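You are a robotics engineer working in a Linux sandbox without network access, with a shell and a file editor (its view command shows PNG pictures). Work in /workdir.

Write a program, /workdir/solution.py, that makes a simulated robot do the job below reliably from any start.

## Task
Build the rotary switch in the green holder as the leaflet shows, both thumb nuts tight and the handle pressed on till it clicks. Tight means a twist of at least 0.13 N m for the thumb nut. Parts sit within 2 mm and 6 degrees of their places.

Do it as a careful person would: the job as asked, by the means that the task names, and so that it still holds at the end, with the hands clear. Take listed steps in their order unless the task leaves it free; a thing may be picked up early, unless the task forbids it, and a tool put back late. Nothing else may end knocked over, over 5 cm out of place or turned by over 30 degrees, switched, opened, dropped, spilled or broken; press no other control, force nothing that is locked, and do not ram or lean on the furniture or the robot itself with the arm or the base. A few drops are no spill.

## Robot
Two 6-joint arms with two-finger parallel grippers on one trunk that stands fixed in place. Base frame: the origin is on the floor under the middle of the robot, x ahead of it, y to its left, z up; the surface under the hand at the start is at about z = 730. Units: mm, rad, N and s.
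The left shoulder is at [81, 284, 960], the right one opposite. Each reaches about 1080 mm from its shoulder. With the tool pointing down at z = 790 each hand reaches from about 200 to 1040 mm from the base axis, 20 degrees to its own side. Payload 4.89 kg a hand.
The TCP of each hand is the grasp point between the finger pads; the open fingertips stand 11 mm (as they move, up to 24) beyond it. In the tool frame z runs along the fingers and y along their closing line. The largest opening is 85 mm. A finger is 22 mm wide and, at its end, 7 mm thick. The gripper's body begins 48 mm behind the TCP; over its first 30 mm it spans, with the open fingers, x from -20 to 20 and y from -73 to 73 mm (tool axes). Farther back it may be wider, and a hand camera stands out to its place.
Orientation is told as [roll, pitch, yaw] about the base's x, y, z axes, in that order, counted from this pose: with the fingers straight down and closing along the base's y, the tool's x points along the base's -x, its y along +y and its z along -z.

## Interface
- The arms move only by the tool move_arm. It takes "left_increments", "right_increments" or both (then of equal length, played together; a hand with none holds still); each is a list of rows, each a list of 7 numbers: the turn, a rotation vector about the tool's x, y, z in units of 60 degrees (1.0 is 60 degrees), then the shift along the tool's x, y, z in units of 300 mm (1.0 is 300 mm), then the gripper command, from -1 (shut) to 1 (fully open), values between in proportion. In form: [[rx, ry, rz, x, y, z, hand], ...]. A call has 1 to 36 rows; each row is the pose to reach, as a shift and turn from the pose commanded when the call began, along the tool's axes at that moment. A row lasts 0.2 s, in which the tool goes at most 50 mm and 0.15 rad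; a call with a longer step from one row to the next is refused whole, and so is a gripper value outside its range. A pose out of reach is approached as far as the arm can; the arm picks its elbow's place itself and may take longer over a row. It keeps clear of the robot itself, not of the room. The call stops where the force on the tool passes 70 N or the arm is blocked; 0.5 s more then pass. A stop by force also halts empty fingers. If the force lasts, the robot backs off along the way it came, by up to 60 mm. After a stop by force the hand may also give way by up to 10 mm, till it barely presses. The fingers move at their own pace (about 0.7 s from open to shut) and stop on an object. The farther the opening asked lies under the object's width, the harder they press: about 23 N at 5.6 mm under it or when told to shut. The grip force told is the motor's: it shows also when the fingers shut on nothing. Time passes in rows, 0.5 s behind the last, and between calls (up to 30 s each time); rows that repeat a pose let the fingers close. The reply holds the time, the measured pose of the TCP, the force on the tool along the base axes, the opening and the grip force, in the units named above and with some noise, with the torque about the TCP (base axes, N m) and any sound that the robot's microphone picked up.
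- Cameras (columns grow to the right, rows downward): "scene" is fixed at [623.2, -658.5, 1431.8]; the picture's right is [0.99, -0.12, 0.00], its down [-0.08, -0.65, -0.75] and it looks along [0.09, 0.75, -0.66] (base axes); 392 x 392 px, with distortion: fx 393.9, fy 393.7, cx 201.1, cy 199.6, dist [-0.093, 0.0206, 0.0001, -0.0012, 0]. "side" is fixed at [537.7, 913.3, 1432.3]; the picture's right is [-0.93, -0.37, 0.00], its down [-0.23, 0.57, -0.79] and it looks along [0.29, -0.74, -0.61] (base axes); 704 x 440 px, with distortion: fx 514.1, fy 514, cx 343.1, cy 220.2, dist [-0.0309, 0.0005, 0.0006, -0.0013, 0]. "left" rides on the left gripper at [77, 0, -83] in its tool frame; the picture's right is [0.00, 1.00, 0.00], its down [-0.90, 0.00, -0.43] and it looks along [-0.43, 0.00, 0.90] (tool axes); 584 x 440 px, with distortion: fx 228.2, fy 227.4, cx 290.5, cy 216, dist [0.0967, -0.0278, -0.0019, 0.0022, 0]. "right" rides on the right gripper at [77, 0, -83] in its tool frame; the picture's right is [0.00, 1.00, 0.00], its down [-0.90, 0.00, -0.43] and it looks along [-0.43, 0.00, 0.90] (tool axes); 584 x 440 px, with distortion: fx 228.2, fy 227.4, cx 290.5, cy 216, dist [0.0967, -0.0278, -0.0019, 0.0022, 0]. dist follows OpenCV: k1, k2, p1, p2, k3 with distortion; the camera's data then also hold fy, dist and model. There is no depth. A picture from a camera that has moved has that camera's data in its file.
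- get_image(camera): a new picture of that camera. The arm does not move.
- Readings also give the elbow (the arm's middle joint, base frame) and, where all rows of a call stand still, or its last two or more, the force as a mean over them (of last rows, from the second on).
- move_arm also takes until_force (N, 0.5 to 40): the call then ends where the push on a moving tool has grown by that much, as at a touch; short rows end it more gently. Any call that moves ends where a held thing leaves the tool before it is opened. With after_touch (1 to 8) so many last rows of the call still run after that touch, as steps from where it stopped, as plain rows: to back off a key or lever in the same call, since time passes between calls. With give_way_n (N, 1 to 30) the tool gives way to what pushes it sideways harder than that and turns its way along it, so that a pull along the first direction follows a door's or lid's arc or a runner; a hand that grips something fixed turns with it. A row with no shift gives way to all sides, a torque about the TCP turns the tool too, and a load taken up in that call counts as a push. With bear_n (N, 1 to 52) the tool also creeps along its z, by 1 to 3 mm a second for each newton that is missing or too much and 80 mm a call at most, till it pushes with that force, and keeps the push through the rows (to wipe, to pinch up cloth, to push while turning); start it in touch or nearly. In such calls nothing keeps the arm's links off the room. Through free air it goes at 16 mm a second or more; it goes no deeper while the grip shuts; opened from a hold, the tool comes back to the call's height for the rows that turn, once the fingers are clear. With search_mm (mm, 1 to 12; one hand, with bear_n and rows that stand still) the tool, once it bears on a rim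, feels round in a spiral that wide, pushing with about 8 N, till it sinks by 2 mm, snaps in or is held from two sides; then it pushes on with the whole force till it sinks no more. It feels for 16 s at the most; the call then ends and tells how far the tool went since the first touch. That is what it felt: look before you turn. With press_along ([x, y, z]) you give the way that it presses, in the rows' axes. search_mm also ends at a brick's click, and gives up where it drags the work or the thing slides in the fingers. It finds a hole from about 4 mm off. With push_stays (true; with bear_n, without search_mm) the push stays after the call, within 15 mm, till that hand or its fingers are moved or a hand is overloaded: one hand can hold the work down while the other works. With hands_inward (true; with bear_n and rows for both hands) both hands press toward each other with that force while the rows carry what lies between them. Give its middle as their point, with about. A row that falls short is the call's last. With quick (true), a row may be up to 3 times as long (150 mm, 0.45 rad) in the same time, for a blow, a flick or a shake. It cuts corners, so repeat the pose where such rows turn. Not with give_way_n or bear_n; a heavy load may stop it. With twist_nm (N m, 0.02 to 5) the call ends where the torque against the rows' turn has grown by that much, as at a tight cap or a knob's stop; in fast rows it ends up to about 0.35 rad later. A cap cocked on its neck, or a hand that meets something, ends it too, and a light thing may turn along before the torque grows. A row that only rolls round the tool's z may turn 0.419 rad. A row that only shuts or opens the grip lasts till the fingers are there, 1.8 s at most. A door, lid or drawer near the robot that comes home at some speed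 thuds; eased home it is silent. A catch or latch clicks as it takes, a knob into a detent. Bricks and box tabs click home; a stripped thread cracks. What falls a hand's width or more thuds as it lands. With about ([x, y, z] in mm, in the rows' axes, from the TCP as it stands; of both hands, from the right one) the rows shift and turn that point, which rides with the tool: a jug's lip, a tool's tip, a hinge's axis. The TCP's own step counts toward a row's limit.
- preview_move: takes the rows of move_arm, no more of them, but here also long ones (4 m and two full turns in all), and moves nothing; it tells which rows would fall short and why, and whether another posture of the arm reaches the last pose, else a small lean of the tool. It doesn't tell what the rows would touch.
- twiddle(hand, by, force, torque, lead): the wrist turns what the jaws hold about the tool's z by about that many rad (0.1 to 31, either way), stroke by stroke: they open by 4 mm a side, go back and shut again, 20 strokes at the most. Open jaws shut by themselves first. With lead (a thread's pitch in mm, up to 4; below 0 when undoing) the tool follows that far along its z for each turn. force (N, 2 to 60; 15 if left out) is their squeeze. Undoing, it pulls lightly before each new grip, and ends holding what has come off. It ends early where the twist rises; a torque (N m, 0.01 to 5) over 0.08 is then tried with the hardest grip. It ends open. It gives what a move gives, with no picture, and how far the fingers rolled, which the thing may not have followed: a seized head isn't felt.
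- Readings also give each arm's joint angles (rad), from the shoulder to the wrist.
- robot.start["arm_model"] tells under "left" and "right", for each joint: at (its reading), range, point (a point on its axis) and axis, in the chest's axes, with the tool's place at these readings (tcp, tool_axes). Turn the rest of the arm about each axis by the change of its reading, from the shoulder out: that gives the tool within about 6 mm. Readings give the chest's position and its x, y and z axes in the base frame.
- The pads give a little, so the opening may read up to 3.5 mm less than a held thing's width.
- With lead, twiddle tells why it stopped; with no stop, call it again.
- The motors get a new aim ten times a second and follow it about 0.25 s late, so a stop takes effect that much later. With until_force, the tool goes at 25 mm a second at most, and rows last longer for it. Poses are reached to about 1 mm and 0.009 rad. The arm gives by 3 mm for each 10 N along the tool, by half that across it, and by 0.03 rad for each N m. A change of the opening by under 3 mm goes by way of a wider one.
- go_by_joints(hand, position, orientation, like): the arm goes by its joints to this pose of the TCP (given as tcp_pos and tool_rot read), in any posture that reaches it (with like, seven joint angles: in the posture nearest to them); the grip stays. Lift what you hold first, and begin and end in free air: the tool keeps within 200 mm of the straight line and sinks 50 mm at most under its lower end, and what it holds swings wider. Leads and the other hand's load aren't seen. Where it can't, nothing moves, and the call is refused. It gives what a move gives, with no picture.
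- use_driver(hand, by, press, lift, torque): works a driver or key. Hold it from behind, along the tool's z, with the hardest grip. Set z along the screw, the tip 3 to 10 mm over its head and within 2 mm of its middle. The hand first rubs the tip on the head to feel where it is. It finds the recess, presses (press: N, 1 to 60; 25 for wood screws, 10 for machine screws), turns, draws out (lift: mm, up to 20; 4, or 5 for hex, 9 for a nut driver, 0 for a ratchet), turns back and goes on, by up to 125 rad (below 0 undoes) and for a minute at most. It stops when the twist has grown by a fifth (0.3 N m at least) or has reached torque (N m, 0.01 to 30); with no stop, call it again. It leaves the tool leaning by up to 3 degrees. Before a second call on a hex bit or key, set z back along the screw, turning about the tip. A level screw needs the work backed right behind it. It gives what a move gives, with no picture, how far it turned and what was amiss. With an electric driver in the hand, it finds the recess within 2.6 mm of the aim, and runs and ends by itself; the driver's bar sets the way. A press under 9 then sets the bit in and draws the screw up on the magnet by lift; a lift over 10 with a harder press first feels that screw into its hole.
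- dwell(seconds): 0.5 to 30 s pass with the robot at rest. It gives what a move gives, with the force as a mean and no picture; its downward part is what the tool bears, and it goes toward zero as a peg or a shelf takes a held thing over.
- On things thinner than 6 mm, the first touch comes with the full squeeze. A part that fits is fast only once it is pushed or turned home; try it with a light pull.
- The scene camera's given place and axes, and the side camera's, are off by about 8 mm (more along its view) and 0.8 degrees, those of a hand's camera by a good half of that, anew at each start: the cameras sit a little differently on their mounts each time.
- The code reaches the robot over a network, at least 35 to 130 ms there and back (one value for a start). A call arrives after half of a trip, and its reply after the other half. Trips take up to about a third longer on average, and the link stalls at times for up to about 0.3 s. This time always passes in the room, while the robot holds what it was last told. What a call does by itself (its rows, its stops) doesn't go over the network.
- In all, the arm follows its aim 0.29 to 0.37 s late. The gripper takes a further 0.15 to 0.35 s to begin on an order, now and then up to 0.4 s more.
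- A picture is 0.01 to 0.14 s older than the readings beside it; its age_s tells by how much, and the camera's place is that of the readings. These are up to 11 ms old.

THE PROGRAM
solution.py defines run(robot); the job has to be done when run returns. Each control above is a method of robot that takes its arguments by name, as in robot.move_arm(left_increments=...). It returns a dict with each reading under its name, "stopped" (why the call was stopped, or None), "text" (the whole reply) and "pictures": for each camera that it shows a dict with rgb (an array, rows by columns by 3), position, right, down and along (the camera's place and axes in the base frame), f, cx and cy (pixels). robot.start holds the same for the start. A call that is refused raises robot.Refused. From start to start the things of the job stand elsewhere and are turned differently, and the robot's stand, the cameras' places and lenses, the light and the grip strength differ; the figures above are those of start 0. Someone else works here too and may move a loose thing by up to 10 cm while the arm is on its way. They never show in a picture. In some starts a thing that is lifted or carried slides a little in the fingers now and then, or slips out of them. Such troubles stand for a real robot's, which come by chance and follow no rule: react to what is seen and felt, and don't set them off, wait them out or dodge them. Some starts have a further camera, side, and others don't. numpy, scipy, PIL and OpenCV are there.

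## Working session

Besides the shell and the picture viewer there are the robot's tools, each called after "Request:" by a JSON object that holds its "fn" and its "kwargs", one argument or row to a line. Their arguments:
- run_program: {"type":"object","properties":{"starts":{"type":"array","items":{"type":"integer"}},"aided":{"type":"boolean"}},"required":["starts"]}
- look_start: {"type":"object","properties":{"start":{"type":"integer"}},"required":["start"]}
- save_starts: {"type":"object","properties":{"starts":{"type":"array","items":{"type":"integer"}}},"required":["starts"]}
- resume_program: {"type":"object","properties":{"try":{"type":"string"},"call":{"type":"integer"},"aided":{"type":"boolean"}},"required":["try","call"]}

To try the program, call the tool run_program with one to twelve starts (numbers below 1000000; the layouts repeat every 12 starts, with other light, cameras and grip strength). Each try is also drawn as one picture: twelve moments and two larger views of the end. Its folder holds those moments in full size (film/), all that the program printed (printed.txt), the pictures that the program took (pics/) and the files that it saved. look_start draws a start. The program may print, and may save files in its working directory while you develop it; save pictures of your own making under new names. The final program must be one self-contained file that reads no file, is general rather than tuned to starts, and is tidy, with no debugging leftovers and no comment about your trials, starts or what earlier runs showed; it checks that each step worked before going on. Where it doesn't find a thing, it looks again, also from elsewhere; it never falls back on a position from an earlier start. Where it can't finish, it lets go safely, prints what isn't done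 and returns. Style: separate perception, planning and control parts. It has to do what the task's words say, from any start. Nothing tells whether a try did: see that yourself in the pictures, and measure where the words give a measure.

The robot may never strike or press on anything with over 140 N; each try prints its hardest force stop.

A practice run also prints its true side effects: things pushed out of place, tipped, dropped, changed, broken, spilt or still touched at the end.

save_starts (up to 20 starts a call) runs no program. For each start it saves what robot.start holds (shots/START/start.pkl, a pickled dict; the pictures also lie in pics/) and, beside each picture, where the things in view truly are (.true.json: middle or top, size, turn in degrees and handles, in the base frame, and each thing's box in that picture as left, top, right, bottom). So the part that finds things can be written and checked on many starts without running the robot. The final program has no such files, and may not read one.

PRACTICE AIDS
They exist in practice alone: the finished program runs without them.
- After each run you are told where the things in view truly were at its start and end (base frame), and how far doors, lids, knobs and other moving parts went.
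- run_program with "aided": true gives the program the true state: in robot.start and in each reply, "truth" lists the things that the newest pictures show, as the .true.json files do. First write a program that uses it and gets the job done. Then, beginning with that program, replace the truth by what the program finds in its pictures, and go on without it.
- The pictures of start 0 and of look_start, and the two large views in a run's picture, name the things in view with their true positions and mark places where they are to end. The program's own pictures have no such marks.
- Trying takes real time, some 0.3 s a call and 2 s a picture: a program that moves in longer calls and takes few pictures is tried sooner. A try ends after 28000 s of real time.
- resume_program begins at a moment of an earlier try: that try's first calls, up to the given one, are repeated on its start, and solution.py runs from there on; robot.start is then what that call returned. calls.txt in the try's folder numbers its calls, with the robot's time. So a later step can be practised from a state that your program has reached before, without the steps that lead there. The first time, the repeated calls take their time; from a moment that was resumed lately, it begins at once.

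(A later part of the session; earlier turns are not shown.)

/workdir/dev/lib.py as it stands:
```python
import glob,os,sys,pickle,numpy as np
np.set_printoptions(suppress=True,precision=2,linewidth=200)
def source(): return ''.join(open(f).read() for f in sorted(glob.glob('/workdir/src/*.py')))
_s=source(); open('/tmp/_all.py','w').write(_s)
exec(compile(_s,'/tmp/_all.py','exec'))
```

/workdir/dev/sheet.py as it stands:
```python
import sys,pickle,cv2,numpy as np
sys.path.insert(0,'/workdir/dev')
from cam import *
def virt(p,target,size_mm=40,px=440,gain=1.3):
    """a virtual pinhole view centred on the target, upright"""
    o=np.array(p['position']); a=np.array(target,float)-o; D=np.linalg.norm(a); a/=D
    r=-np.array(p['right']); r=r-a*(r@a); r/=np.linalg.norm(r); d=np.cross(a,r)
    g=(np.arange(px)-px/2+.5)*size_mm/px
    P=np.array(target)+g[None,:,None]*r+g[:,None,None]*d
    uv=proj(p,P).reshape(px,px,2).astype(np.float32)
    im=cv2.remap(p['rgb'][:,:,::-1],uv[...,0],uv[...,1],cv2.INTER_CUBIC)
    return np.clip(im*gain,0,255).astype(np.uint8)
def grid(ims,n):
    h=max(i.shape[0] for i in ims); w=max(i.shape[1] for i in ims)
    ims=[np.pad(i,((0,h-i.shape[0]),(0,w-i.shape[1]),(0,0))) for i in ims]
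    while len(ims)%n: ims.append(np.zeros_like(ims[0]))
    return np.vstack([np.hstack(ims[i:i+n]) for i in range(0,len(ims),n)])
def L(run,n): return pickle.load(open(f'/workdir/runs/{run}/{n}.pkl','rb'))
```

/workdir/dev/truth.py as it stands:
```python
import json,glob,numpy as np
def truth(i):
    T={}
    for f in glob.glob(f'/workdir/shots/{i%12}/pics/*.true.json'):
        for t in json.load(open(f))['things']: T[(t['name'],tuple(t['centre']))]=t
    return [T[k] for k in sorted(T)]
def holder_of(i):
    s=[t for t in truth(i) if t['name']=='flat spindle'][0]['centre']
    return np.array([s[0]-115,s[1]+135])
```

```bash
cd /workdir; cat src/g_control.py
```

```text
# ======================================================================================
# Control
# ======================================================================================

class Trouble(Exception):
    """Something did not go as planned. If a part was lost by it, dropped is that part where it was last held."""

    def __init__(self, message, dropped=None):
        super().__init__(message)
        self.dropped = dropped


class Arm:
    """One arm with its gripper and camera. Goals are poses of the TCP in the base frame."""

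    ROW_SHIFT = 40.0
    ROW_TURN = 0.14
    ROWS_PER_CALL = 30
    TURN_PER_CALL = 2.6

    def __init__(self, robot, side):
        self.robot, self.side = robot, side
        self.readings = dict(robot.start)
        self.kinematics = Kinematics(robot.start['arm_model'][side], np.array(robot.start['chest position']))
        self.mount = CameraMount(side)
        self.aim = self.pose            # the pose last commanded
        self.opening = FULL_GAP         # the opening to command
        self.load = None                # the Thing in the fingers, in the tool frame
        self.load_width = 0.0
        self.clicked = False            # whether something has latched since the last grasp

    def _reading(self, name):
        return np.array(self.readings[f'{self.side}_{name}'], float)

    @property
    def pose(self):
        return Pose(self._reading('tcp_pos'),
                    Rotation.from_euler('xyz', self._reading('tool_rot')).as_matrix() @ FINGERS_DOWN)

    @property
    def gap(self):
        return float(self._reading('finger_gap'))

    @property
    def force(self):
        return self._reading('wrist_force')

    @property
    def hold(self):
        return Hold(self.load.pose.inverse(), self.load_width)

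    @property
    def fingertips(self):
        return self.pose.apply([(0, side * (self.gap / 2 + 5), fingertip(self.gap)) for side in SIDES])

    @property
    def span(self):
        """The gap that the fingers have or are about to have."""
        return self.load_width if self.load else self.opening

    def _send(self, poses, **options):
        """One call of move_arm through the given poses. Returns why it was stopped, or None."""
        grip = float(np.clip(2 * self.opening / FULL_GAP - 1, -1, 1))
        steps = [self.aim.inverse() @ pose for pose in poses]
        rows = [[*map(float, turn_vector(s.R) / (np.pi / 3)), *map(float, s.p / 300), grip] for s in steps]
        try:
            reply = self.robot.move_arm(**{f'{self.side}_increments': rows}, **options)
        except self.robot.Refused as refusal:
            raise Trouble(f'a move was refused: {refusal}') from refusal
        self.readings.update(reply)
        self.aim = self.pose if reply['stopped'] or 'bear_n' in options else poses[-1]
        self.clicked |= bool(re.search('heard:.*(snap|click)', reply['text']))
        if self.load and (self.gap < self.load_width - 4 or 'left the tool' in (reply['stopped'] or '')):
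            lost, self.load = Thing(self.load.shape, self.pose @ self.load.pose), None
            raise Trouble(f'the {lost.shape.name} left the fingers', lost)
        return reply['stopped']

    def _line(self, start, goal, row_shift):
        """Poses from start to goal, a row apart."""
        yaws = [self.kinematics.unwound_yaw(p) for p in (start, goal)]
        return line_of_poses(start, goal, yaws, row_shift, self.ROW_TURN)

    def move(self, *goals, rest=2, row_shift=ROW_SHIFT, **options):
        """Goes through the goals in straight lines. Returns why it was stopped, or None."""
        miss = self.aim.inverse() @ self.pose
        if norm(miss.p) > 7 or norm(turn_vector(miss.R)) > 0.03:
            self.aim = self.pose
        poses = []
        for goal in goals:
            poses += self._line(poses[-1] if poses else self.aim, goal, row_shift)
        while poses:
            turns = [norm(turn_vector(self.aim.R.T @ p.R)) for p in poses[:self.ROWS_PER_CALL]]
            count = next((i for i, angle in enumerate(turns) if angle > self.TURN_PER_CALL), len(turns))
            batch, poses = poses[:count], poses[count:]
            stopped = self._send(batch + ([] if poses else batch[-1:] * rest), **options)
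            if stopped:
                return stopped
        return None

    def go(self, *goals, **options):
        """Like move, for ways that should be free."""
        stopped = self.move(*goals, **options)
        if stopped or norm(self.pose.p - goals[-1].p) > 12:
            raise Trouble(f'the {self.side} hand did not get through ({stopped or "it fell short"})')

    def shift(self, by):
        """A slow, straight move out of a tight place."""
        self.go(self.aim.shifted(by), row_shift=14.0)

    def draw_up(self, by):
        """Lifts something off what guides it, first easing any sideways push so as not to take that along."""
        for _ in range(4):
            if norm(self.force[:2]) > 2:
                self._send([self.aim.shifted(self.force * (0.12, 0.12, 0))] * 2)
        self.go(self.aim.raised(by), row_shift=6.0)

    def feel(self, by, force):
        """Moves until it meets the force. Returns whether it did."""
        return bool(self.move(self.aim.shifted(by), until_force=force))

    def settle(self, goal, tolerance=0.35, point=(0.0, 0.0, 0.0)):
        """Repeats small corrections until a point of the tool frame is where the goal puts it."""
        for attempt in range(8):
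            error = goal.apply(point) - self.pose.apply(point)
            if norm(error) > 12 or norm(self.force) > 15:
                raise Trouble(f'the {self.side} hand cannot settle on its place')
            if norm(error[:2]) < tolerance + 0.06 * attempt and abs(error[2]) < 1.2:
                return
            self._send([Pose(self.aim.p + error * (1.0 if norm(error) > 2 else 0.6), goal.R)])

    def search_downward(self, width, force):
        """Feels round in a spiral for the way down."""
        down = [float(v) for v in self.aim.R.T @ -UP]
        self._send([self.aim] * 3, bear_n=force, search_mm=width, press_along=down)

    def roll_to(self, goal, opening, row_turn=0.4, **options):
        """Sets the fingers, then rolls round the tool's axis. Returns why it was stopped, or None."""
        self.opening = opening
        angle = (self.aim.inverse() @ goal).yaw
        angles = np.linspace(-angle, 0, int(np.ceil(abs(angle) / row_turn)) + 1)
        return self._send([goal @ Pose(R=about_z(a)) for a in angles], **options)

    def set_gap(self, gap):
        """Opens or shuts the fingers and waits for them. Returns the gap that they reach."""
        self.opening = gap
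        self._send([self.aim])
        return self.gap

    def grasp(self, shape, place, width):
        """Shuts the fingers on a part that is expected at this place in the tool frame."""
        if not max(width - 3.5, 3.0) < self.set_gap(0) < width + 2:
            raise Trouble(f'the fingers shut to {self.gap} mm on the {shape.name}')
        self.load, self.load_width, self.clicked = Thing(shape, place), width, False

    def let_go(self, gap):
        self.load = None
        self.set_gap(min(gap, FULL_GAP))

    def look(self):
        picture = self.robot.get_image(camera=self.side)['pictures'][self.side]
        return View(picture, self.mount, self.gap)


class Team:
    """Both arms: one works while the other stays parked."""

    def __init__(self, robot):
        self.arms = {side: Arm(robot, side) for side in PARKING}
        self.arm = self.arms['left']
        self.bench = None

    @property
    def obstacles(self):
        return self.bench.obstacles() if self.bench else np.zeros((0, 3))

    def use(self, side):
        if side != self.arm.side:
            self.park()
            self.arm = self.arms[side]
        return self.arm

    def park(self):
        self.arm.opening = FULL_GAP
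        self.travel(PARKING[self.arm.side])

    def travel(self, goal):
        """Takes the working hand to the goal, over and round all that is known."""
        arm, obstacles = self.arm, self.obstacles
        for floor in (CARRYING_HEIGHT,) if arm.load else (CLEAR_HEIGHT, CARRYING_HEIGHT + 7):
            poses = route(arm.kinematics, arm.aim, goal, arm.span, obstacles, floor, arm.load)
            if poses:
                return arm.go(poses[0], *poses, poses[-1], goal, rest=3)
        raise Trouble(f'the {arm.side} hand has no clear way')

    def view(self, target, distance, yaw=0.0, slant=(0.0, -0.35), floor=CLEAR_HEIGHT):
        """A picture of the target by the working hand, or None if that cannot get there."""
        pose = viewing_pose(self.arm.kinematics, target, distance, self.obstacles, yaw, slant, floor)
        if pose is None:
            return None
        self.arm.opening = FULL_GAP
        self.travel(pose)
        return self.arm.look()

    def view_again(self, earlier):
        """A new picture from where an earlier one was taken."""
        self.use(earlier.mount.side).opening = FULL_GAP
        self.travel(earlier.tool)
        view = self.arm.look()
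        view.earlier = earlier
        return view

    def turn_to(self, place):
        """Changes hands if the place lies well on the other one's side. Returns the arm's heading toward it."""
        if abs(place[1]) > 130:
            self.use('left' if place[1] > 0 else 'right')
        return self.arm.kinematics.heading(Pose(place, FINGERS_DOWN))
```

```bash
cd /workdir; cat src/h_job.py
```

```text
# ======================================================================================
# The job
# ======================================================================================

class Scout:
    """Takes the hands to where they can see, and keeps the bench's record up to date."""

    OVERVIEWS = ((600, 60), (700, 200), (520, -40))                 # x and y toward the hand's own side
    CALIBRATION_VIEWS = ((-2.6, (0, -0.35), 200), (-1.57, (0.5, -0.4), 230), (-0.6, (-0.5, -0.15), 230),
                         (0.4, (0, -0.05), 205), (1.57, (-0.5, -0.45), 230), (2.6, (0.45, -0.15), 230))
    TILES = tuple((x, y, 0) for y in (-340, -115, 110, 335) for x in (-220, -30, 160))      # from the holder
    TILE_SIZE = 380
    SURE = 0.42             # a sighting of more merit than this ends a search

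    def __init__(self, team):
        self.team = team
        self.surveys = 0
        self.first_looks = []       # at the table: pairs of a view and the middle of its tile
        self.switch_view = None     # of the switch as far as it is built

    @property
    def bench(self):
        return self.team.bench

    def get_bearings(self, shapes):
        """Finds the holder and the leaflet, learns how the hand cameras sit, and finds the parts."""
        self.team.use('right')
        holders = []
        for side in ('left', 'right'):
            self.team.use(side)
            overview = self._overview()
            holders.append(self._calibrate())
            self.bench.holder.pose = mean_pose(holders)
            self.bench.leaflet = find_leaflet([overview], self.bench.holder.pose)
            self.first_looks += self._tile_views(np.zeros(3), 0.0)
        looks = self.first_looks
        self.bench.take_stock(looks, self.TILE_SIZE, shapes)
        while self.bench.missing(shapes) and self.surveys < 2:
            looks = looks + self._survey()
            self.bench.take_stock(looks, self.TILE_SIZE, shapes)
        if not self.bench.stand:
            raise Trouble('the stand with the spindle is not in sight')

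    def _overview(self):
        arm = self.team.arm
        for x, y in self.OVERVIEWS:
            self.team.travel(Pose((x, y if arm.side == 'left' else -y, 1080), tool_axes(0.0, (0.45, 0.0))))
            view = arm.look()
            if self.bench:
                return view
            holder = find_fixture([(view, np.array([750, arm.aim.p[1], TABLE]))], HOLDER, 620)
            if holder:
                self.team.bench = Bench(holder, find_leaflet([view], holder.pose))
                return view
        raise Trouble('the green holder is not in sight')

    def _calibrate(self):
        """Learns the working hand's camera mount from the holder. Returns the holder's pose."""
        arm, holder = self.team.arm, self.bench.holder.pose
        heading = arm.kinematics.heading(Pose(holder.p, FINGERS_DOWN))
        for offset in (0.0, 0.3):
            views, tools = [], []
            for yaw, slant, distance in self.CALIBRATION_VIEWS:
                view = self.team.view(holder.p + UP * HOLDER.height, distance, heading + yaw + offset, slant)
                if view:
                    views.append(view)
                    tools.append(arm.pose)
            if len(views) >= 4:
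                arm.mount.correction = Pose()
                arm.mount.match_readings(views, tools)
                pose, scores = calibrate(views, HOLDER, holder)
                if np.median(scores) > 0.45:
                    return pose
        raise Trouble(f'the {arm.side} camera does not show the holder well enough')

    def _tile_views(self, offset, yaw):
        middles = [self.bench.holder.pose.p + tile + offset for tile in self.TILES]
        looks = [(self.team.view(middle, 240, yaw), middle) for middle in middles
                 if (middle[1] > 0) == (self.team.arm.side == 'left')]
        return [look for look in looks if look[0]]

    def _survey(self):
        """Looks over the whole table, from other places each time."""
        self.surveys += 1
        looks = []
        for side in sorted(PARKING, key=lambda name: name != self.team.arm.side):
            self.team.use(side)
            looks += self._tile_views(about_z(2.0 * self.surveys) @ (50, 0, 0), 1.2 * (-1) ** self.surveys)
        return looks

    def _look_again(self, looks):
        looks = sorted(looks, key=lambda look: look[0].mount.side != self.team.arm.side)
        return [(self.team.view_again(view), middle) for view, middle in looks]

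    def look_at(self, part):
        """An upright part as the hand sees it from where it hovers; None if it is no longer there."""
        view, bench = self.team.arm.look(), self.bench
        if part.shape is SPINDLE:
            stand = refine([view], STAND, part.pose @ SPINDLE_IN_STAND.inverse(), cover=[part])
            return Thing(SPINDLE, stand.pose @ SPINDLE_IN_STAND) if stand.score > 0.3 else part
        return identify(view, part, [other.shape for other in bench.loose], bench.settled)

    def examine(self, thing, step):
        """Looks at a supposed part from close by and from all sides. Returns the ways in which it may lie."""
        bench, known, heading = self.bench, self.bench.things, self.team.turn_to(thing.middle)
        bench.loose.append(thing)
        try:
            views = [self.team.view(thing.middle, 150 + thing.shape.size.max(), heading + yaw, (0.0, 0.2),
                                    CARRYING_HEIGHT + 7) for yaw in (-2.3, -0.8, 0.8, 2.3)]
        finally:
            bench.loose.remove(thing)
        views = list(filter(None, views))
        if not views:
            return [thing]
        in_berths = self._in_berths(views, thing.shape, step, known)
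        return fit_again(views, thing, known) + [part for part in in_berths if norm(part.middle - thing.middle) < 25]

    def _in_berths(self, views, shape, step, known):
        """How the part would lie if it had dropped toward its seat or, for the spindle, back into its stand."""
        parts = []
        if shape is step.shape:
            seat = self.bench.holder.pose @ step.end
            parts.append(find_in_place(views, shape, seat, TABLE + step.entry - seat.p[2], known))
        if shape is SPINDLE:
            berth = self.bench.stand.pose @ SPINDLE_IN_STAND
            part = find_in_place(views, shape, berth, 0, known)
            parts.append(Thing(shape, berth, part.score) if part.in_line_with(berth) else part)
        return parts

    def _find_newcomer(self, lost, step, tiles):
        """The best sighting of the lost part among what is new on the tiles and the switch, and its merit."""
        bench = self.bench
        on_switch = self._look_again([(self.switch_view, bench.holder.pose.p)] if self.switch_view else [])
        on_table = self._look_again(tiles)
        table_views, switch_views = ([view for view, _ in looks] for looks in (on_table, on_switch))

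        def merit(thing):
            novelty = bench.novelty(thing, table_views, switch_views)
            return (bench.credit(thing) + novelty) / 2 if novelty > 0.12 and bench.may_be_ours(thing) else 0.0

        sightings = [*find_fallen(on_table + on_switch, lost, self.TILE_SIZE, bench.things),
                     *self._in_berths(table_views + switch_views, lost.shape, step, bench.things)]
        sightings = sorted((thing for thing in sightings if merit(thing) > 0.2),
                           key=lambda thing: min(norm(thing.middle - lost.middle), 200) / 2000 - merit(thing))
        best = (None, 0.0)
        for thing in sightings[:3]:
            best = max([best, *((seen, merit(seen)) for seen in self.examine(thing, step) if seen.score > 0.3)],
                       key=lambda rated: rated[1])
            if best[1] > self.SURE:
                break
        return best

    def search(self, lost, step):
        """Looks for a part round where it was last, then everywhere. Lists it and returns True if it is found."""
        tiles = sorted(self.first_looks, key=lambda look: norm((look[1] - lost.middle)[:2]))
        for count, enough in ((4, 0.34), (len(tiles), 0.26)):
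            part, merit = self._find_newcomer(lost, step, tiles[:count])
            if merit > enough:
                self.bench.loose.insert(0, part)
                return True
        wanted = [lost.shape] + [part.shape for part in self.bench.loose]
        self.bench.take_stock(self._survey(), self.TILE_SIZE, wanted)
        if self.bench.missing(wanted):
            print(f'No {lost.shape.name} in sight.')
        return not self.bench.missing(wanted)

    def follow(self, thing, step):
        """Finds out where and how a part has come to rest that was let go in this pose."""
        known = self.bench.things
        seen = best_of(part for part in self.examine(Thing(thing.shape, thing.pose.raised(TABLE - thing.footing[2])),
                                                     step) if not lies_inside(part, known))
        if seen and seen.score > 0.42:
            self.bench.loose.insert(0, seen)
        else:
            self.search(thing, step)

    def confirm(self, part, step):
        """Whether a part is in its seat. The hand begins over the switch with its fingers open."""
        view = self.team.arm.look()
        if not seated_pose([view], part, self.bench.settled).is_seen_in(part.pose):
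            seen = best_of(self.examine(part, step))
            if not (seen and seen.is_seen_in(part.pose)):
                return False
        self.switch_view = view
        return True


class Builder:
    """Does the leaflet's steps, one after the other."""

    ROUNDS_PER_STEP = 20    # a search in vain counts for five
    SEATED = 1.8            # a part that stops this little over its seat is in it
    FAIRLY_SEATED = 3.2     # up to here it may have slid in the fingers: any rim would hold it higher
    LIGHT_GRIP = 13.5       # on a nut this opening slips long before the thread can come to harm
    STROKE_GAP = 24.0
    NUT_TWIST = 0.2

    def __init__(self, robot):
        self.team = Team(robot)
        self.scout = Scout(self.team)
        self.to_do = leaflet_steps()
        self.planner = None
        self.unlisted = None        # the part at hand where it was last, while the bench has no place for it
        self.rounds_left = 0

    @property
    def arm(self):
        return self.team.arm

    @property
    def bench(self):
        return self.team.bench

    @property
    def step(self):
        return self.to_do[0]

    def build(self):
        self.scout.get_bearings([step.shape for step in self.to_do])
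        self.planner = TransferPlanner({side: arm.kinematics for side, arm in self.team.arms.items()}, self.bench)
        while self.to_do:
            self._do_step()
            self.to_do.pop(0)

    def _do_step(self):
        troubled, self.rounds_left = False, self.ROUNDS_PER_STEP
        while self.rounds_left > 0:
            self.rounds_left -= 1
            try:
                if troubled:
                    self._recover()
                troubled = False
                if self._advance():
                    return
            except Trouble as trouble:
                print(f'{self.step.name}: {trouble}')
                troubled, self.unlisted = True, trouble.dropped or self.unlisted
        raise Trouble(f'the {self.step.name} could not be fitted')

    def _advance(self):
        """Moves one part, or looks for one. Returns whether the step is done."""
        transfer = self.planner.plan(self.to_do, self.arm.side)
        if not transfer:
            self._renew_record()
            return False
        if not self._take(transfer.part, transfer.pick):
            return False
        if not transfer.final:
            self.arm.shift(UP * lift_height(transfer.part.shape))
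            self._put_down(transfer.target, transfer.part.is_upright)
            return False
        self._fit(transfer.target if transfer.part.in_line_with(transfer.target) else self._bring(transfer.target))
        return True

    def _renew_record(self):
        """Looks for the step's part anew, when none can be taken."""
        part = next((part for part in self.bench.loose if part.shape is self.step.shape), None)
        if part:
            self.bench.remove(part)
        self.bench.bumps.clear()
        self._search(part or Thing(self.step.shape, self.bench.seat(self.step)))

    def _search(self, part):
        self.unlisted = part
        if not self.scout.search(part, self.step):
            self.rounds_left -= 4
        self.unlisted = None

    def _take(self, part, pick):
        """Grasps the part. Returns False, with the record put right, if it is not where it was."""
        arm, shape, hold, source = self.team.use(pick.side), part.shape, pick.hold, pick.source
        arm.opening = pick.opening
        self.team.travel(hover_pose(shape, source, hold))
        seen = self.scout.look_at(Thing(shape, source)) if part.is_upright else Thing(shape, source)
        self.bench.remove(part)
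        if not seen and not self.bench.times_missed(part):
            self.bench.misses.append(part)
            self._search(part)
            return False
        seen = seen or Thing(shape, source)
        if seen.shape is not shape or not close_to(seen.pose, source, 3.0, 0.12):
            self.bench.loose.insert(0, seen)
            return False
        self.unlisted, tool = seen, seen.pose @ hold.tool
        self.bench.misses.append(part)
        arm.settle(hover_pose(shape, seen.pose, hold), 1.0)
        if arm.feel(tool.p - arm.pose.p, 6):
            if norm(arm.pose.p - tool.p) > 3:
                self.bench.bumps.append(arm.fingertips)
                raise Trouble(f'the fingers met something beside the {shape.name}')
            arm.settle(tool.at_height(max(tool.p[2], arm.pose.p[2] + 0.5)), 0.5)
        else:
            arm.settle(tool, 0.5)
        arm.grasp(shape, hold.tool.inverse().shifted(arm.pose.local(tool.p) * (1, 0, 1)), hold.width)
        self.bench.misses.pop()
        self.bench.bumps.clear()
        return True

    def _put_down(self, place, sure):
        """Sets the held part on the table. Unless its hold is sure, it is looked at afterwards."""
        arm = self.arm
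        part, hold, margin = Thing(arm.load.shape, place), arm.hold, 16 if sure else 26
        tool = place @ hold.tool
        self.team.travel(tool.raised(margin))
        if not arm.feel(UP * -(margin + 12), 4):
            raise Trouble(f'the {part.shape.name} does not reach the table')
        sure, self.unlisted = sure and abs(arm.pose.p[2] - tool.p[2]) < 4, part
        arm.let_go(hold.width + 14)
        arm.shift(-arm.aim.R[:, 2] * (reach_in(part.shape, hold) + 16))
        if sure:
            self.bench.loose.insert(0, part)
        else:
            self.scout.follow(part, self.step)
        self.unlisted = None

    def _bring(self, seat):
        """Carries the held part to just over its way in. Returns the seat as it is seen from there."""
        arm, step = self.arm, self.step
        arm.shift(UP * lift_height(step.shape))
        self.team.travel(seat.at_height(TABLE + step.waiting_height) @ arm.hold.tool)
        if step.shape is BRIDGE:
            seat = bridge_seat(arm.look(), seat, self.bench.settled, arm.load)
        self._line_up(seat)
        return seat

    def _line_up(self, seat):
        arm = self.arm
        over_entry = seat.at_height(TABLE + self.step.entry + 2) @ arm.hold.tool
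        arm.settle(over_entry.at_height(arm.pose.p[2]), 1.2)
        if arm.feel(UP * (over_entry.p[2] - arm.pose.p[2]), 6):
            if arm.pose.p[2] > over_entry.p[2] + 4:
                raise Trouble(f'the {self.step.name} met something over its place')
            over_entry = over_entry.at_height(arm.pose.p[2] + 1.5)
        arm.settle(over_entry, point=arm.load.pose.p)

    def _fit(self, seat):
        arm, step = self.arm, self.step
        part = self.unlisted = Thing(step.shape, seat.at_height(TABLE + step.end.p[2]))
        if not self._sink(seat, 3):
            self._draw_out(step.entry + 5)
            self._line_up(seat)
            if not self._sink(seat, 4.5):
                raise Trouble(f'the {step.name} does not go into its seat')
        if step.shape is NUT:
            self._screw_down(seat)
        elif step.shape is HANDLE:
            self._press_home(seat)
        arm.let_go(arm.load_width + RELEASE)
        self._rise_over_switch()
        arm.set_gap(FULL_GAP)
        if not self.scout.confirm(part, step):
            raise Trouble(f'the {step.name} is not in its seat')
        self.bench.fitted.append(part)
        self.unlisted = None

    def _height_over(self, seat):
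        return (self.arm.pose @ self.arm.load.pose).p[2] - seat.p[2]

    def _sink(self, seat, width):
        """Lowers the held part, feeling for the way wherever it stands on a rim. Returns whether it is down."""
        arm, shape = self.arm, self.step.shape
        for _ in range(3):
            arm.feel(UP * -(max(self._height_over(seat), 0) + 3), 6)
            height = self._height_over(seat)
            if height < self.SEATED or shape is HANDLE and (arm.clicked or height < 5.5):
                return True
            arm.search_downward(width, 8)
            if self._height_over(seat) > height - 1.5:
                break
        return self._height_over(seat) < (8 if shape is SPINDLE else self.FAIRLY_SEATED)

    def _draw_out(self, height):
        """Lifts the held part until its underside is this high over the table."""
        rise = TABLE + height - (self.arm.pose @ self.arm.load.pose).p[2]
        if rise > 0:
            self.arm.draw_up(rise)

    def _rise_over_switch(self):
        self.arm.shift(UP * max(TABLE + SPINDLE_TOP + 22 - lowest_point(self.arm.aim, self.arm.opening), 10))

    def _screw_down(self, seat):
        """Turns the held nut down in strokes, lightly at first, until it resists with more than is asked."""
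        arm = self.arm
        run = THREAD_START + min(self._height_over(seat), 0) - PLATE_TOP
        start, width = arm.aim.raised(-0.5), arm.load_width
        arm.load = None
        if distance_between(start, seat) > 1.5:
            start = Pose((*seat.p[:2], start.p[2]), start.R)
            arm.set_gap(self.STROKE_GAP)
            arm.settle(start)
            arm.set_gap(0)
        end, stops = start @ Pose(R=about_z(NUT_SWEEP)), 0
        light_strokes = int(run / NUT_PITCH * 2 * np.pi / NUT_SWEEP)
        for stroke in range(light_strokes + 16):
            if 0 < stroke < light_strokes:
                arm.roll_to(end, self.LIGHT_GRIP)
            else:
                arm.set_gap(0)
                stops = stops + 1 if arm.roll_to(end, 0, 0.08 if stops else 0.2, twist_nm=self.NUT_TWIST) else 0
            if arm.gap < width - 2.5:
                raise Trouble('the nut is no longer between the fingers')
            if stops == 2:
                return
            arm.roll_to(start, self.STROKE_GAP)
        raise Trouble('the nut does not come tight')

    def _press_home(self, seat):
        """Presses the handle on until it has clicked or, if it was on already, stays at its depth."""
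        arm = self.arm
        home = seat @ arm.hold.tool
        arm.load = None
        for force in (8, 16, 24):
            arm.feel(UP * (min(home.p[2] - arm.pose.p[2], 0) - force / 2), force)
            if arm.clicked:
                return
        if arm.pose.p[2] > home.p[2] + self.SEATED:
            raise Trouble('the handle does not click')

    def _recover(self):
        """Gets the working hand free and empty, and the record right again."""
        arm = self.arm
        at_switch = distance_between(arm.pose, self.bench.holder.pose) < 55
        if arm.load:
            self._draw_out(self.step.waiting_height if at_switch else 14)
            spot = self.planner.resting_place(arm.side, arm.load.shape, arm.hold, arm.pose)
            if not spot:
                raise Trouble(f'there is no room for the {arm.load.shape.name}')
            return self._put_down(spot, False)
        arm.let_go(max(arm.gap + RELEASE, arm.opening))
        if at_switch:
            self._rise_over_switch()
        else:
            arm.shift(-arm.aim.R[:, 2] * 30)
        if self.unlisted:
            self._search(self.unlisted)

    def _let_go_here(self):
        """The last resort: sets what the hand holds on whatever is under it."""
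        if self.arm.load:
            self.arm.feel(UP * (TABLE - self.arm.pose.p[2]), 4)
            self.arm.let_go(self.arm.load_width + RELEASE)
            self._rise_over_switch()

    def finish(self):
        """Leaves both hands empty and clear of the work."""
        self.unlisted = None
        for action in [self._recover, self._let_go_here] * bool(self.planner and self.to_do) + [self.team.park]:
            try:
                action()
            except Trouble as trouble:
                print(f'While finishing: {trouble}')


def run(robot):
    builder = Builder(robot)
    try:
        builder.build()
    except Trouble as trouble:
        print(f'Giving up: {trouble}. Not done: {", ".join(step.name for step in builder.to_do)}.')
    builder.finish()
```

```bash
cd /workdir/dev; cat build.py x_log.py x_slip.py hl.sh lg.sh show.py ed.py; cat t_plan.py; ls; ls ../runs
```

```text
import sys,glob
s=''.join(open(f).read() for f in sorted(glob.glob('/workdir/src/*.py')))
for f in sys.argv[1:]: s+='\n\n'+open(f'/workdir/dev/{f}.py').read()
open('/workdir/solution.py','w').write(s.rstrip('\n')+'\n'); compile(s,'solution.py','exec'); print(len(s.splitlines()),'lines')
import pickle,os,sys,time,traceback
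np.set_printoptions(suppress=True,precision=2,linewidth=250)
LOG=open('log.txt','w'); STATE={'n':0,'t':0.0,'step':'setup','calls':0}
START=int(os.getcwd().split('start')[-1])
def log(*a): LOG.write(f"[{STATE['calls']} {STATE['t']:.0f}] "+' '.join(str(x) for x in a)+'\n'); LOG.flush()
def fp(p): return f'{p.p.round(1)} yaw {np.degrees(p.yaw):.0f} tilt {np.degrees(p.tilt):.0f}'
def ft(t): return t and f'{t.shape.name} {t.middle.round(1)} yaw {np.degrees(t.pose.yaw):.0f} tilt {np.degrees(t.pose.tilt):.0f} sc {t.score:.2f}'
def dpose(a,b):
    d=a.inverse()@b; return f'{d.p} {np.degrees(turn_vector(d.R))}'
def wrapm(cls,name,before=None,after=None):
    f=getattr(cls,name)
    def g(self,*a,**k):
        if before: before(self,*a,**k)
        r=f(self,*a,**k)
        if after: after(self,r,*a,**k)
        return r
    setattr(cls,name,g)
def brief(a):
    t=a.readings['text']; extra=[l for l in t.split('\n') if not l.startswith(('left_','right_','time','chest','left joints','right joints'))]
    e=' '.join(extra).replace('the force on the tool changed by as much as was asked; the commanded pose now lies on the row\'s line, as far along as the tool got','force')
    return f"p {a.pose.p} F {a.force} T {a._reading('torque')} gap {a.gap} {a._reading('finger_force')} {e[:400]}"
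_send0=Arm._send
def _send(self,poses,**o):
    try: return _send0(self,poses,**o)
    finally:
        STATE['t']=self.readings['time']; STATE['calls']+=1
        who=[f.name for f in traceback.extract_stack()[-8:-1] if f.name not in ('g','move','go','_send')]
        log('    ',self.side[0],'/'.join(who[-2:]),len(poses),{k:v for k,v in o.items() if k!='press_along'} or '',brief(self))
Arm._send=_send
def flat(t):
    if isinstance(t,dict): return [t] if 'name' in t else [x for v in t.values() for x in flat(v)]
    return [x for v in t for x in flat(v)] if isinstance(t,(list,tuple)) else []
def _look(self):
    rep=self.robot.get_image(camera=self.side); pic=rep['pictures'][self.side]; STATE['truth']=flat(rep.get('truth')); STATE['n']+=1; STATE['calls']+=1
    who=[f.name for f in traceback.extract_stack()[-5:-1] if f.name not in ('g','view','<listcomp>','_look_again')][-1].strip('_')
    name=f"{STATE['n']:03d}_{STATE['step'].replace(' ','')}_{who}"; m=self.mount
    d={k:v for k,v in pic.items() if k!='rgb'}; d['png']=cv2.imencode('.png',pic['rgb'])[1]
    b=STATE.get('team') and STATE['team'].bench
    th=lambda L:[(t.shape.name,t.pose.p,t.pose.R,t.score) for t in L]
    os.makedirs('v',exist_ok=True)
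    pickle.dump(dict(d,tcp=self.pose.p,R=self.pose.R,gap=self.gap,side=self.side,mount=[m.told.p,m.told.R,m.offset,m.correction.p,m.correction.R],
        truth=STATE['truth'],load=self.load and th([self.load]),settled=b and th(b.settled),loose=b and th(b.loose),leaflet=b and b.leaflet.pose.p),open(f'v/{name}.pkl','wb'))
    log('     LOOK',name); v=View(pic,self.mount,self.gap); STATE['view']=v
    return v
Arm.look=_look
wrapm(Team,'__init__',after=lambda s,r,*a:STATE.update(team=s))
def _b(s): STATE['step']=s.step.name; log('STEP',s.step.name,'cpu',round(time.process_time()))
wrapm(Builder,'_advance',_b)
def _t(s,part,pick):
    tool=pick.source@pick.hold.tool
    log(' TAKE',ft(part),pick.side,f'w {pick.hold.width:.1f} open {pick.opening:.0f} lean',yaw_and_lean(tool.R)[1],f'cost {pick.cost:.1f} cpu',round(time.process_time()))
wrapm(Builder,'_take',_t)
wrapm(Builder,'_put_down',lambda s,place,sure:log(' PUT',fp(place),sure))
wrapm(Builder,'_recover',lambda s:log(' RECOVER'))
wrapm(Builder,'_height_over',after=lambda s,r,seat:log('     over',(s.arm.pose@s.arm.load.pose).p-seat.p))
wrapm(Scout,'look_at',after=lambda s,r,part:log('  SEEN',r and (r.shape.name,dpose(part.pose,r.pose),round(r.score,2))))
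def true_near(t):
    c=[x for x in STATE.get('truth') or [] if t.shape.name in x['name'] and 'centre' in x and 'stand' not in x['name']]
    x=min(c,key=lambda x:norm(np.array(x['centre'])-t.middle),default=None)
    return x and f"TRUE d {(np.array(x['centre'])-t.middle).round().astype(int)} tilt {x.get('tilt')}"
wrapm(Scout,'examine',after=lambda s,r,t,step:log('  EXAMINE',ft(t),'->',ft(best_of(r)),true_near(best_of(r) or t) or '','cpu',round(time.process_time())))
wrapm(Scout,'search',lambda s,lost,step:log(' SEARCH',ft(lost)))
wrapm(Scout,'_find_newcomer',after=lambda s,r,*a:log('  FOUND',ft(r[0]),f'merit {r[1]:.2f}'))
_nv=Bench.novelty
def _nov(s,t,*a):
    r=_nv(s,t,*a)
    if t.score>.4 and not hasattr(t,'logged'): t.logged=1; log('      nov',ft(t),round(r,2))
    return r
Bench.novelty=_nov
_bb=Builder.build
def _build(s):
    try: _bb(s)
    except Exception: log('EXC',traceback.format_exc()); raise
Builder.build=_build
wrapm(Scout,'_calibrate',after=lambda s,r:log(' CAL',fp(r),s.team.arm.mount.correction.p,np.degrees(turn_vector(s.team.arm.mount.correction.R))))
_ti=Trouble.__init__
def _tr(s,m,*a): _ti(s,m,*a); log(' TROUBLE',m)
Trouble.__init__=_tr
def _n(s,r,*a):
    if s.fitted: return log(' STOCK again',len(s.loose),ft(s.loose[-1]) if s.loose else '')
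    log(' STOCK leaflet',s.leaflet.pose.p-s.holder.pose.p,round(s.leaflet.score,2),'stand',s.stand and fp(s.stand.pose),len(s.loose))
    for t in s.loose: log('      ',ft(t))
wrapm(Bench,'take_stock',after=_n)
_ff=find_fallen
def find_fallen(*a):
    r=_ff(*a); log('  FALLEN',len(r),[ft(t) for t in r[:3]],'cpu',round(time.process_time())); return r
_sp=seated_pose
def seated_pose(views,thing,settled):
    r=_sp(views,thing,settled); log('  PLACED',thing.shape.name,dpose(thing.pose,r.pose),round(r.score,2)); return r
RNG=np.random.default_rng(START)
_names=[s.name for s in leaflet_steps()]
_g=START//1000
_sel={1:_names[0::2],2:_names[1::2],3:_names[0::3],4:_names[1::3],5:_names[2::3]}.get(_g,[])
WHAT={n:RNG.choice(['shift','travel','near','_line_up'],p=[.2,.45,.25,.1]) for n in _sel}
_send1=Arm._send
def _send(self,poses,**o):
    b=STATE.get('builder'); who=[f.name for f in traceback.extract_stack()]
    when=b and b.to_do and WHAT.get(b.step.name)
    if when and self.load and self.load.shape is b.step.shape and '_bring' in who:
        far=np.array([norm((p@self.load.pose).p[:2]-b.bench.seat(b.step).p[:2]) for p in poses])
        k=None
        if when in who: k=RNG.integers(len(poses))
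        elif when=='near' and 'travel' in who and (far<70).any(): k=RNG.choice(np.nonzero(far<70)[0][:5])
        if k is not None:
            del WHAT[b.step.name]; k=max(k-1,0)
            poses=(list(poses)+[poses[-1]]*4)[:k+4][:36]; load=self.load
            grip=lambda i:-1.0 if i<k else float(min(2*(self.load_width+12)/85-1,1))
            rows=[[*map(float,turn_vector(s.R)/(np.pi/3)),*map(float,s.p/300),grip(i)] for i,s in enumerate(self.aim.inverse()@p for p in poses)]
            rep=self.robot.move_arm(**{f'{self.side}_increments':rows}); self.readings.update(rep); self.aim=self.pose if rep['stopped'] else poses[-1]
            self.load,self.opening=None,min(self.load_width+12,85); _send1(self,[self.aim])
            lost=Thing(load.shape,self.pose@load.pose)
            log(' SLIP',when,ft(lost),'from seat',lost.pose.p-b.bench.seat(b.step).p)
            raise Trouble(f'dev slip of {load.shape.name}',lost)
    return _send1(self,poses,**o)
Arm._send=_send
wrapm(Builder,'__init__',after=lambda s,r,*a:STATE.update(builder=s))
#!/bin/bash
# hl.sh run pattern nlines [occurrence] : high-level lines only
awk -v p="$2" -v k="${4:-1}" '$0~p{c++} c>=k' /workdir/runs/$1*/log.txt | grep -v -E "^\S+ \S+     |STEP" | sed -E "s/ +/ /g; s/\[ /[/g; s/ cpu [0-9]+//; s/'//g; s/^\[[0-9]+ /[/; s/\.[0-9] / /g; s/\.[0-9]?\]/]/g; s/\. / /g" | cut -c1-${W:-190} | head -$3
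#!/bin/bash
# lg.sh run pattern nlines [occurrence]
awk -v p="$2" -v k="${4:-1}" '$0~p{c++} c>=k' /workdir/runs/$1*/log.txt | grep -v -E "/settle|^\S+ \S+      [a-z ]+ \[.* yaw" | sed -E 's/ T \[[^]]*\]//; s/; the commanded pose is now the measured one//; s/ +/ /g; s/\[ /[/g' | cut -c1-${W:-200} | head -$3
from off import *
ALL={s.name:s for s in (*SHAPES.values(),HOLDER,STAND)}
def things(L): return [Thing(ALL.get(n) or next(s for s in EVERY if s.name==n),Pose(p,R),sc) for n,p,R,sc in L or []]
EVERY=[v for v in globals().values() if isinstance(v,Shape)]
def pvf(f):
    p=pickle.load(open(f,'rb')); m=CameraMount(); a=p['mount']; p['rgb']=cv2.imdecode(p['png'],1)
    m.told=Pose(a[0],a[1]); m.offset=a[2]; m.correction=Pose(a[3],a[4]); v=View(p,m,p['gap']); v.raw=p; v.name=os.path.basename(f)[:-4]
    v.settled=things(p['settled']); v.loose=things(p['loose']); v.load=(things(p['load']) or [None])[0]; v.run=f.split('/')[-3]
    return v
def pvs(run,name): return [pvf(f) for f in sorted(glob.glob(f'/workdir/runs/{run}*/v/{name}*.pkl'))]
def pv(run,name): return pvs(run,name)[0]
def crop(v,z=2,box=(170,140,410,380),gain=1.3):
    im=v.rgb[box[1]:box[3],box[0]:box[2],::-1][::-1,::-1]
    return label(np.ascontiguousarray(np.clip(cv2.resize(im,None,fx=z,fy=z,interpolation=cv2.INTER_CUBIC)*gain,0,255).astype(np.uint8)),v.run[-2:]+' '+v.name)
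def around(v,p,r=40,px=300,gain=1.3):
    c=v.project(np.array([p]))[0]; s=px/(2*r); A=np.array([[-s,0,px/2+s*c[0]],[0,-s,px/2+s*c[1]]])
    return label(np.clip(cv2.warpAffine(v.rgb[:,:,::-1].copy(),A,(px,px),flags=cv2.INTER_CUBIC)*gain,0,255).astype(np.uint8),v.run[-2:]+' '+v.name)
if __name__=='__main__':
    save([crop(v,1.6) for a in sys.argv[1:] for v in pvs(*a.split('/'))],4)
def bench_of(v,drop_last=True):
    B=Bench(v.settled[0],Thing(LEAFLET,Pose(v.raw['leaflet'],LEAFLET_AXES))); B.stand=v.settled[1]; B.fitted=v.settled[2:]; B.loose=v.loose[:-1] if drop_last else list(v.loose); return B
def ft(t): return t and f'{t.shape.name} {t.middle.round(1)} yaw {np.degrees(t.pose.yaw):.0f} tilt {np.degrees(t.pose.tilt):.0f} sc {t.score:.2f}'
def sub(f,a,b):
    f='/workdir/src/'+f; s=open(f).read(); assert s.count(a)==1,(f,s.count(a),a); open(f,'w').write(s.replace(a,b))
def between(f,a,b,new):
    """replaces from the start of a up to (not including) b"""
    f='/workdir/src/'+f; s=open(f).read(); assert s.count(a)==1,(f,s.count(a),a); i=s.index(a); j=s.index(b,i+1) if b else len(s)
    open(f,'w').write(s[:i]+new+s[j:])
from off import *
def pitch(R): return round(float(norm(yaw_and_lean(R)[1])),1)
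def play(B,K,P,steps,at,side,rounds=6):
    st=steps[0]; txt=''
    for _ in range(rounds):
        t=P.plan(steps,side)
        if t is None:
            txt+='NONE!!'; B.remove([p for p in B.loose if p.shape is st.shape][0]); break
        part=t.part; k=t.pick; txt+='' if part.shape is st.shape else '['+part.shape.name+']'
        if k.side!=side:
            if route(K[side],at[side],PARKING[side],85,B.obstacles(),TABLE+37) is None: txt+='noPARK!!'
            at[side]=PARKING[side]
        side=k.side; tool=k.source@k.hold.tool
        txt+=side[0].upper()+(f'p{pitch(tool.R)}' if pitch(tool.R) else '')+('' if k.opening-k.hold.width>20 else f'o{k.opening-k.hold.width:.0f}')+('' if t.final else '>')
        hv=hover_pose(part.shape,k.source,k.hold)
        if route(K[side],at[side],hv,k.opening,B.obstacles(),TABLE+37) is None: txt+='noROUTE1!!'
        B.remove(part); load_=Thing(part.shape,k.hold.tool.inverse())
        goal=(t.target.at_height(TABLE+st.waiting_height) if t.final else t.target.raised(16))@k.hold.tool
        if route(K[side],tool.raised(lift_height(part.shape)),goal,k.hold.width,B.obstacles(),TABLE+30,load_) is None: txt+='noROUTE2!!'
        at[side]=goal
        if t.final: break
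        th=Thing(part.shape,t.target)
        if not th.is_upright:
            txt+=f'(t{np.degrees(th.pose.tilt):.0f} d{th.footing[2]-TABLE:.0f})'
            opts=[a for a in part.shape.attitudes if abs(a[2]).max()>.999 or part.shape is HANDLE]
            a=max(opts,key=lambda a:abs(a[2])@abs(th.pose.R[2])+(a[2,2]*th.pose.R[2,2]))
            p=part.shape.resting_poses(np.array([*th.footing[:2],TABLE]))[[id(x) for x in part.shape.attitudes].index(id(a))]
            th=Thing(part.shape,p.spun(yaw_and_lean(goal.R)[0]+.4,th.footing))
        B.loose.insert(0,th)
    else: txt+='LOOP!!'
    B.fitted.append(Thing(st.shape,B.holder.pose@st.end))
    return txt,side
if __name__=='__main__':
  fall=sys.argv[1]=='fall'
  for i in map(int,sys.argv[2:]):
    B=bench(i); K=kins(i); P=TransferPlanner(K,B); side='left'; out=[]; t0=time.time(); at=dict(PARKING); rng=np.random.default_rng(i)
    steps=leaflet_steps()
    for n,st in enumerate(steps):
        tag=''
        if fall:
            part=[p for p in B.loose if p.shape is st.shape][0]; B.remove(part); A=st.shape.attitudes
            for _ in range(999):
                j=rng.integers(len(A)); place=B.holder.pose.p+(rng.uniform(-130,100),rng.uniform(-130,130),0)
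                if abs(A[j][2]).max()<.999 and st.shape is not HANDLE or st.shape is SPINDLE and j==0: continue
                th=Thing(st.shape,st.shape.resting_poses(place)[j].spun(rng.uniform(0,6.3),place))
                if not any(o.covers(th.skin*(1,1,0)+(0,0,TABLE),.5).any() or th.covers(o.skin,.5).any() for o in B.settled+B.loose): break
            B.loose.insert(0,th); tag=f'<{np.degrees(th.pose.tilt):.0f}>'
        t1=time.time(); txt,side=play(B,K,P,steps[n:],at,side)
        out.append(st.name.split()[0][:4]+tag+':'+txt+(f'~{time.time()-t1:.0f}s' if time.time()-t1>8 else ''))
    print(i,'%.0fs'%(time.time()-t0),' '.join(out),flush=True)
build.py
cam.py
drops.py
e1.py
e2.py
e3.py
e4.py
ed.py
hl.sh
lg.sh
lib.py
m1.py
m2.py
meas.py
mini.py
mosaic.py
off.py
sheet.py
show.py
t_bench.py
t_br.py
t_cal.py
t_dims.py
t_fall.py
t_find.py
t_find2.py
t_leaf.py
t_map.py
t_p1.py
t_parts.py
t_plan.py
t_tmp.py
truth.py
x_collect.py
x_common.py
x_drop.py
x_log.py
x_mech.py
x_nut.py
x_r2.py
x_r3.py
x_r4.py
x_r5.py
x_r6.py
x_slip.py
002_start1
003_start1
004_start2
005_start2
006_start2
007_start2
008_start0
008_start1
008_start10
008_start11
008_start2
008_start3
008_start4
008_start5
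008_start6
008_start7
008_start8
008_start9
009_start2
010_start2
011_start2
012_start2
013_start2
014_start2
015_start14
015_start17
016_start14
016_start17
017_start24
017_start26
017_start27
017_start28
017_start31
017_start34
018_start110
018_start113
018_start114
018_start115
018_start119
018_start38
018_start40
018_start42
019_start41
019_start43
019_start44
019_start45
020_start1001
020_start1004
020_start2002
020_start2005
020_start3003
020_start3006
021_start3007
021_start3010
021_start4008
021_start4011
021_start5009
021_start5012
```

```bash
cd /workdir/dev; grep -n -B3 -A3 "blocked" ../runs/021_start4011/log.txt | cut -c1-420 | head -30; echo; grep -n -B3 -A2 "blocked" ../runs/020_start2005/log.txt | cut -c1-420 | head -20; grep -l blocked ../runs/*/log.txt; cat off.py
```

```text
600-[471 1504]      LOOK 150_yellowcam_tile_views
601-[472 1509]      r view/travel 18  p [ 827.4 -247.   887.3] F [ 0.5 -0.2  0.4] T [-0.01  0.    0.01] gap 85.0 0.1 
602-[473 1509]      LOOK 151_yellowcam_tile_views
603:[474 1512]      r view/travel 17  p [ 967.1 -249.3  891. ] F [ 0.3  0.2 -1.2] T [0.02 0.01 0.05] gap 85.0 0.1 the right forearm leant on something, up to 31 N stops so far: 1 stopped in row 12 (right hand): the arm was blocked (forearm on something outside); the commanded pose is now the measured one
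604:[474 1512]  TROUBLE the right hand did not get through (stopped in row 12 (right hand): the arm was blocked (forearm on something outside); the commanded pose is now the measured one)
605-[474 1512]  RECOVER
606-[475 1513]      r let_go/set_gap 1  p [ 967.2 -249.2  891.1] F [0.  1.1 0.2] T [-0.03 -0.05 -0.05] gap 85.0 0.1 the right forearm leant on something, up to 9 N stops so far: 1
607-[476 1515]      r _recover/shift 5  p [ 962.7 -251.   920.4] F [ 0.3 -0.2 -0.6] T [-0.02  0.02 -0.01] gap 85.0 0.0 the right forearm leant on something, up to 8 N stops so far: 1

534-[454 1761]      LOOK 198_spindle_tile_views
535-[455 1765]      r view/travel 18  p [ 811.2 -370.2  885.4] F [-0.1  0.  -1.1] T [ 0.02  0.   -0.01] gap 85.1 0.0 
536-[456 1765]      LOOK 199_spindle_tile_views
537:[457 1768]      r view/travel 17  p [ 953.  -375.4  884.5] F [0.8 0.1 0.1] T [-0.01 -0.02  0.02] gap 85.1 0.2 the right forearm leant on something, up to 21 N stops so far: 1 stopped in row 12 (right hand): the arm was blocked; the commanded pose is now the measured one
538:[457 1768]  TROUBLE the right hand did not get through (stopped in row 12 (right hand): the arm was blocked; the commanded pose is now the measured one)
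539-[457 1768]  RECOVER
540-[458 1769]      r let_go/set_gap 1  p [ 953.  -375.3  884.4] F [ 0.  -0.4  0.2] T [-0.01  0.03 -0.03] gap 85.1 0.0 stops so far: 1
../runs/020_start2005/log.txt
../runs/021_start4011/log.txt
import sys; sys.path.insert(0,'/workdir/dev')
from lib import *
from truth import truth,holder_of
from sheet import grid
import time
def load(i,f=None):
    D=pickle.load(open(f or f'/workdir/data/s{i}.pkl','rb')); M={s:CameraMount() for s in ('left','right')}; V={}
    for n,p in D.items():
        side='left' if 'left' in n else 'right' if 'right' in n else p.get('side')
        V[n]=View(p,M[side],p['gap']) if side else View(p)
        V[n].side=side; V[n].raw=p
    for s in M:
        vs=[v for n,v in V.items() if v.side==s and n.startswith('cal')]
        if vs: M[s].match_readings(vs,[Pose(v.raw['tcp'],v.raw['R']) for v in vs])
    return V,M
def calibrated(i):
    V,M=load(i); C=pickle.load(open('/workdir/data/cal.pkl','rb'))[i]
    for s in M: M[s].correction=Pose(*C[s][0])
    return V,M,Pose(*C['left'][1])
def overlay(v,items,px=300,gain=1.4,cover=(),pad=1.3,dots=True):
    uv=np.concatenate([picture_edges(v,s,p,cover)[1] for s,p in items])
    if not len(uv): return np.zeros((px,px,3),np.uint8)
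    c=(uv.min(0)+uv.max(0))/2; s=px/((uv.max(0)-uv.min(0)).max()*pad+4); A=np.array([[s,0,px/2-s*c[0]],[0,s,px/2-s*c[1]]])
    im=np.clip(cv2.warpAffine(v.rgb[:,:,::-1].copy(),A,(px,px),flags=cv2.INTER_CUBIC)*gain,0,255).astype(np.uint8)
    if dots:
      for q in uv@A[:,:2].T+A[:,2]: cv2.circle(im,(int(q[0]*16),int(q[1]*16)),12,(255,0,255),-1,cv2.LINE_AA,4)
    return np.ascontiguousarray(im[::-1,::-1])
def label(im,t): cv2.putText(im,t,(3,13),0,.45,(0,255,255),1,cv2.LINE_AA); return im
def save(ims,n,name='a'): cv2.imwrite(f'/workdir/tmp/{name}.png',grid(ims,n))
SHAPES={s.name:s for s in (REAR_PLATE,DECK,RED_CAM,YELLOW_CAM,BLUE_CAM,BRIDGE,FRONT_PLATE,MARKING_PLATE,NUT,HANDLE,SPINDLE)}
def bench(i):
    D=pickle.load(open(f'/workdir/data/bench{i}.pkl','rb')); H=Pose(*D['H'])
    B=Bench(Thing(HOLDER,H),Thing(LEAFLET,Pose(D['L'],LEAFLET_AXES))); B.stand=Thing(STAND,Pose(*D['S'])); B.specks=D['specks']
    B.loose=[Thing(SPINDLE,B.stand.pose@SPINDLE_IN_STAND)]; shapes=[s.shape for s in leaflet_steps()]
    for t in [Thing(SHAPES[n],Pose(p,R),sc) for n,p,R,sc in D['sight']]:
        if sum(p.shape is t.shape for p in B.loose)<shapes.count(t.shape) and not any(overlap(t,o) for o in B.settled+B.loose): B.loose.append(t)
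    return B
def kins(i):
    S=pickle.load(open(f'/workdir/shots/{i}/start.pkl','rb'))
    return {s:Kinematics(S['arm_model'][s],np.array(S['chest position'])) for s in ('left','right')}
```

```bash
cd /workdir/dev; grep -h -E "TROUBLE" ../runs/021*/log.txt | grep -v "dev slip" | cut -c1-200; ./lg.sh 021_start3007 "TROUBLE the deck 1" 3; grep -n "TROUBLE the deck 1" ../runs/021_start3007/log.txt;  grep -n "TROUBLE the fingers shut" ../runs/021_start5012/log.txt
```

```text
[163 485]  TROUBLE the deck 1 does not go into its seat
[662 2172]  TROUBLE the red cam could not be fitted
[594 2533]  TROUBLE the spindle could not be fitted
[474 1512]  TROUBLE the right hand did not get through (stopped in row 12 (right hand): the arm was blocked (forearm on something outside); the commanded pose is now the measured one)
[606 1984]  TROUBLE the yellow cam could not be fitted
[339 947]  TROUBLE the bridge left the fingers
[252 682]  TROUBLE the fingers shut to 0.0 mm on the bridge
[163 485] TROUBLE the deck 1 does not go into its seat
[163 485] RECOVER
[164 486] l _draw_out/draw_up 2 p [788.8 5.3 790.3] F [2.2 -0.2 6.4] gap 55.9 29.9 
223:[163 485]  TROUBLE the deck 1 does not go into its seat
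339:[252 682]  TROUBLE the fingers shut to 0.0 mm on the bridge
```

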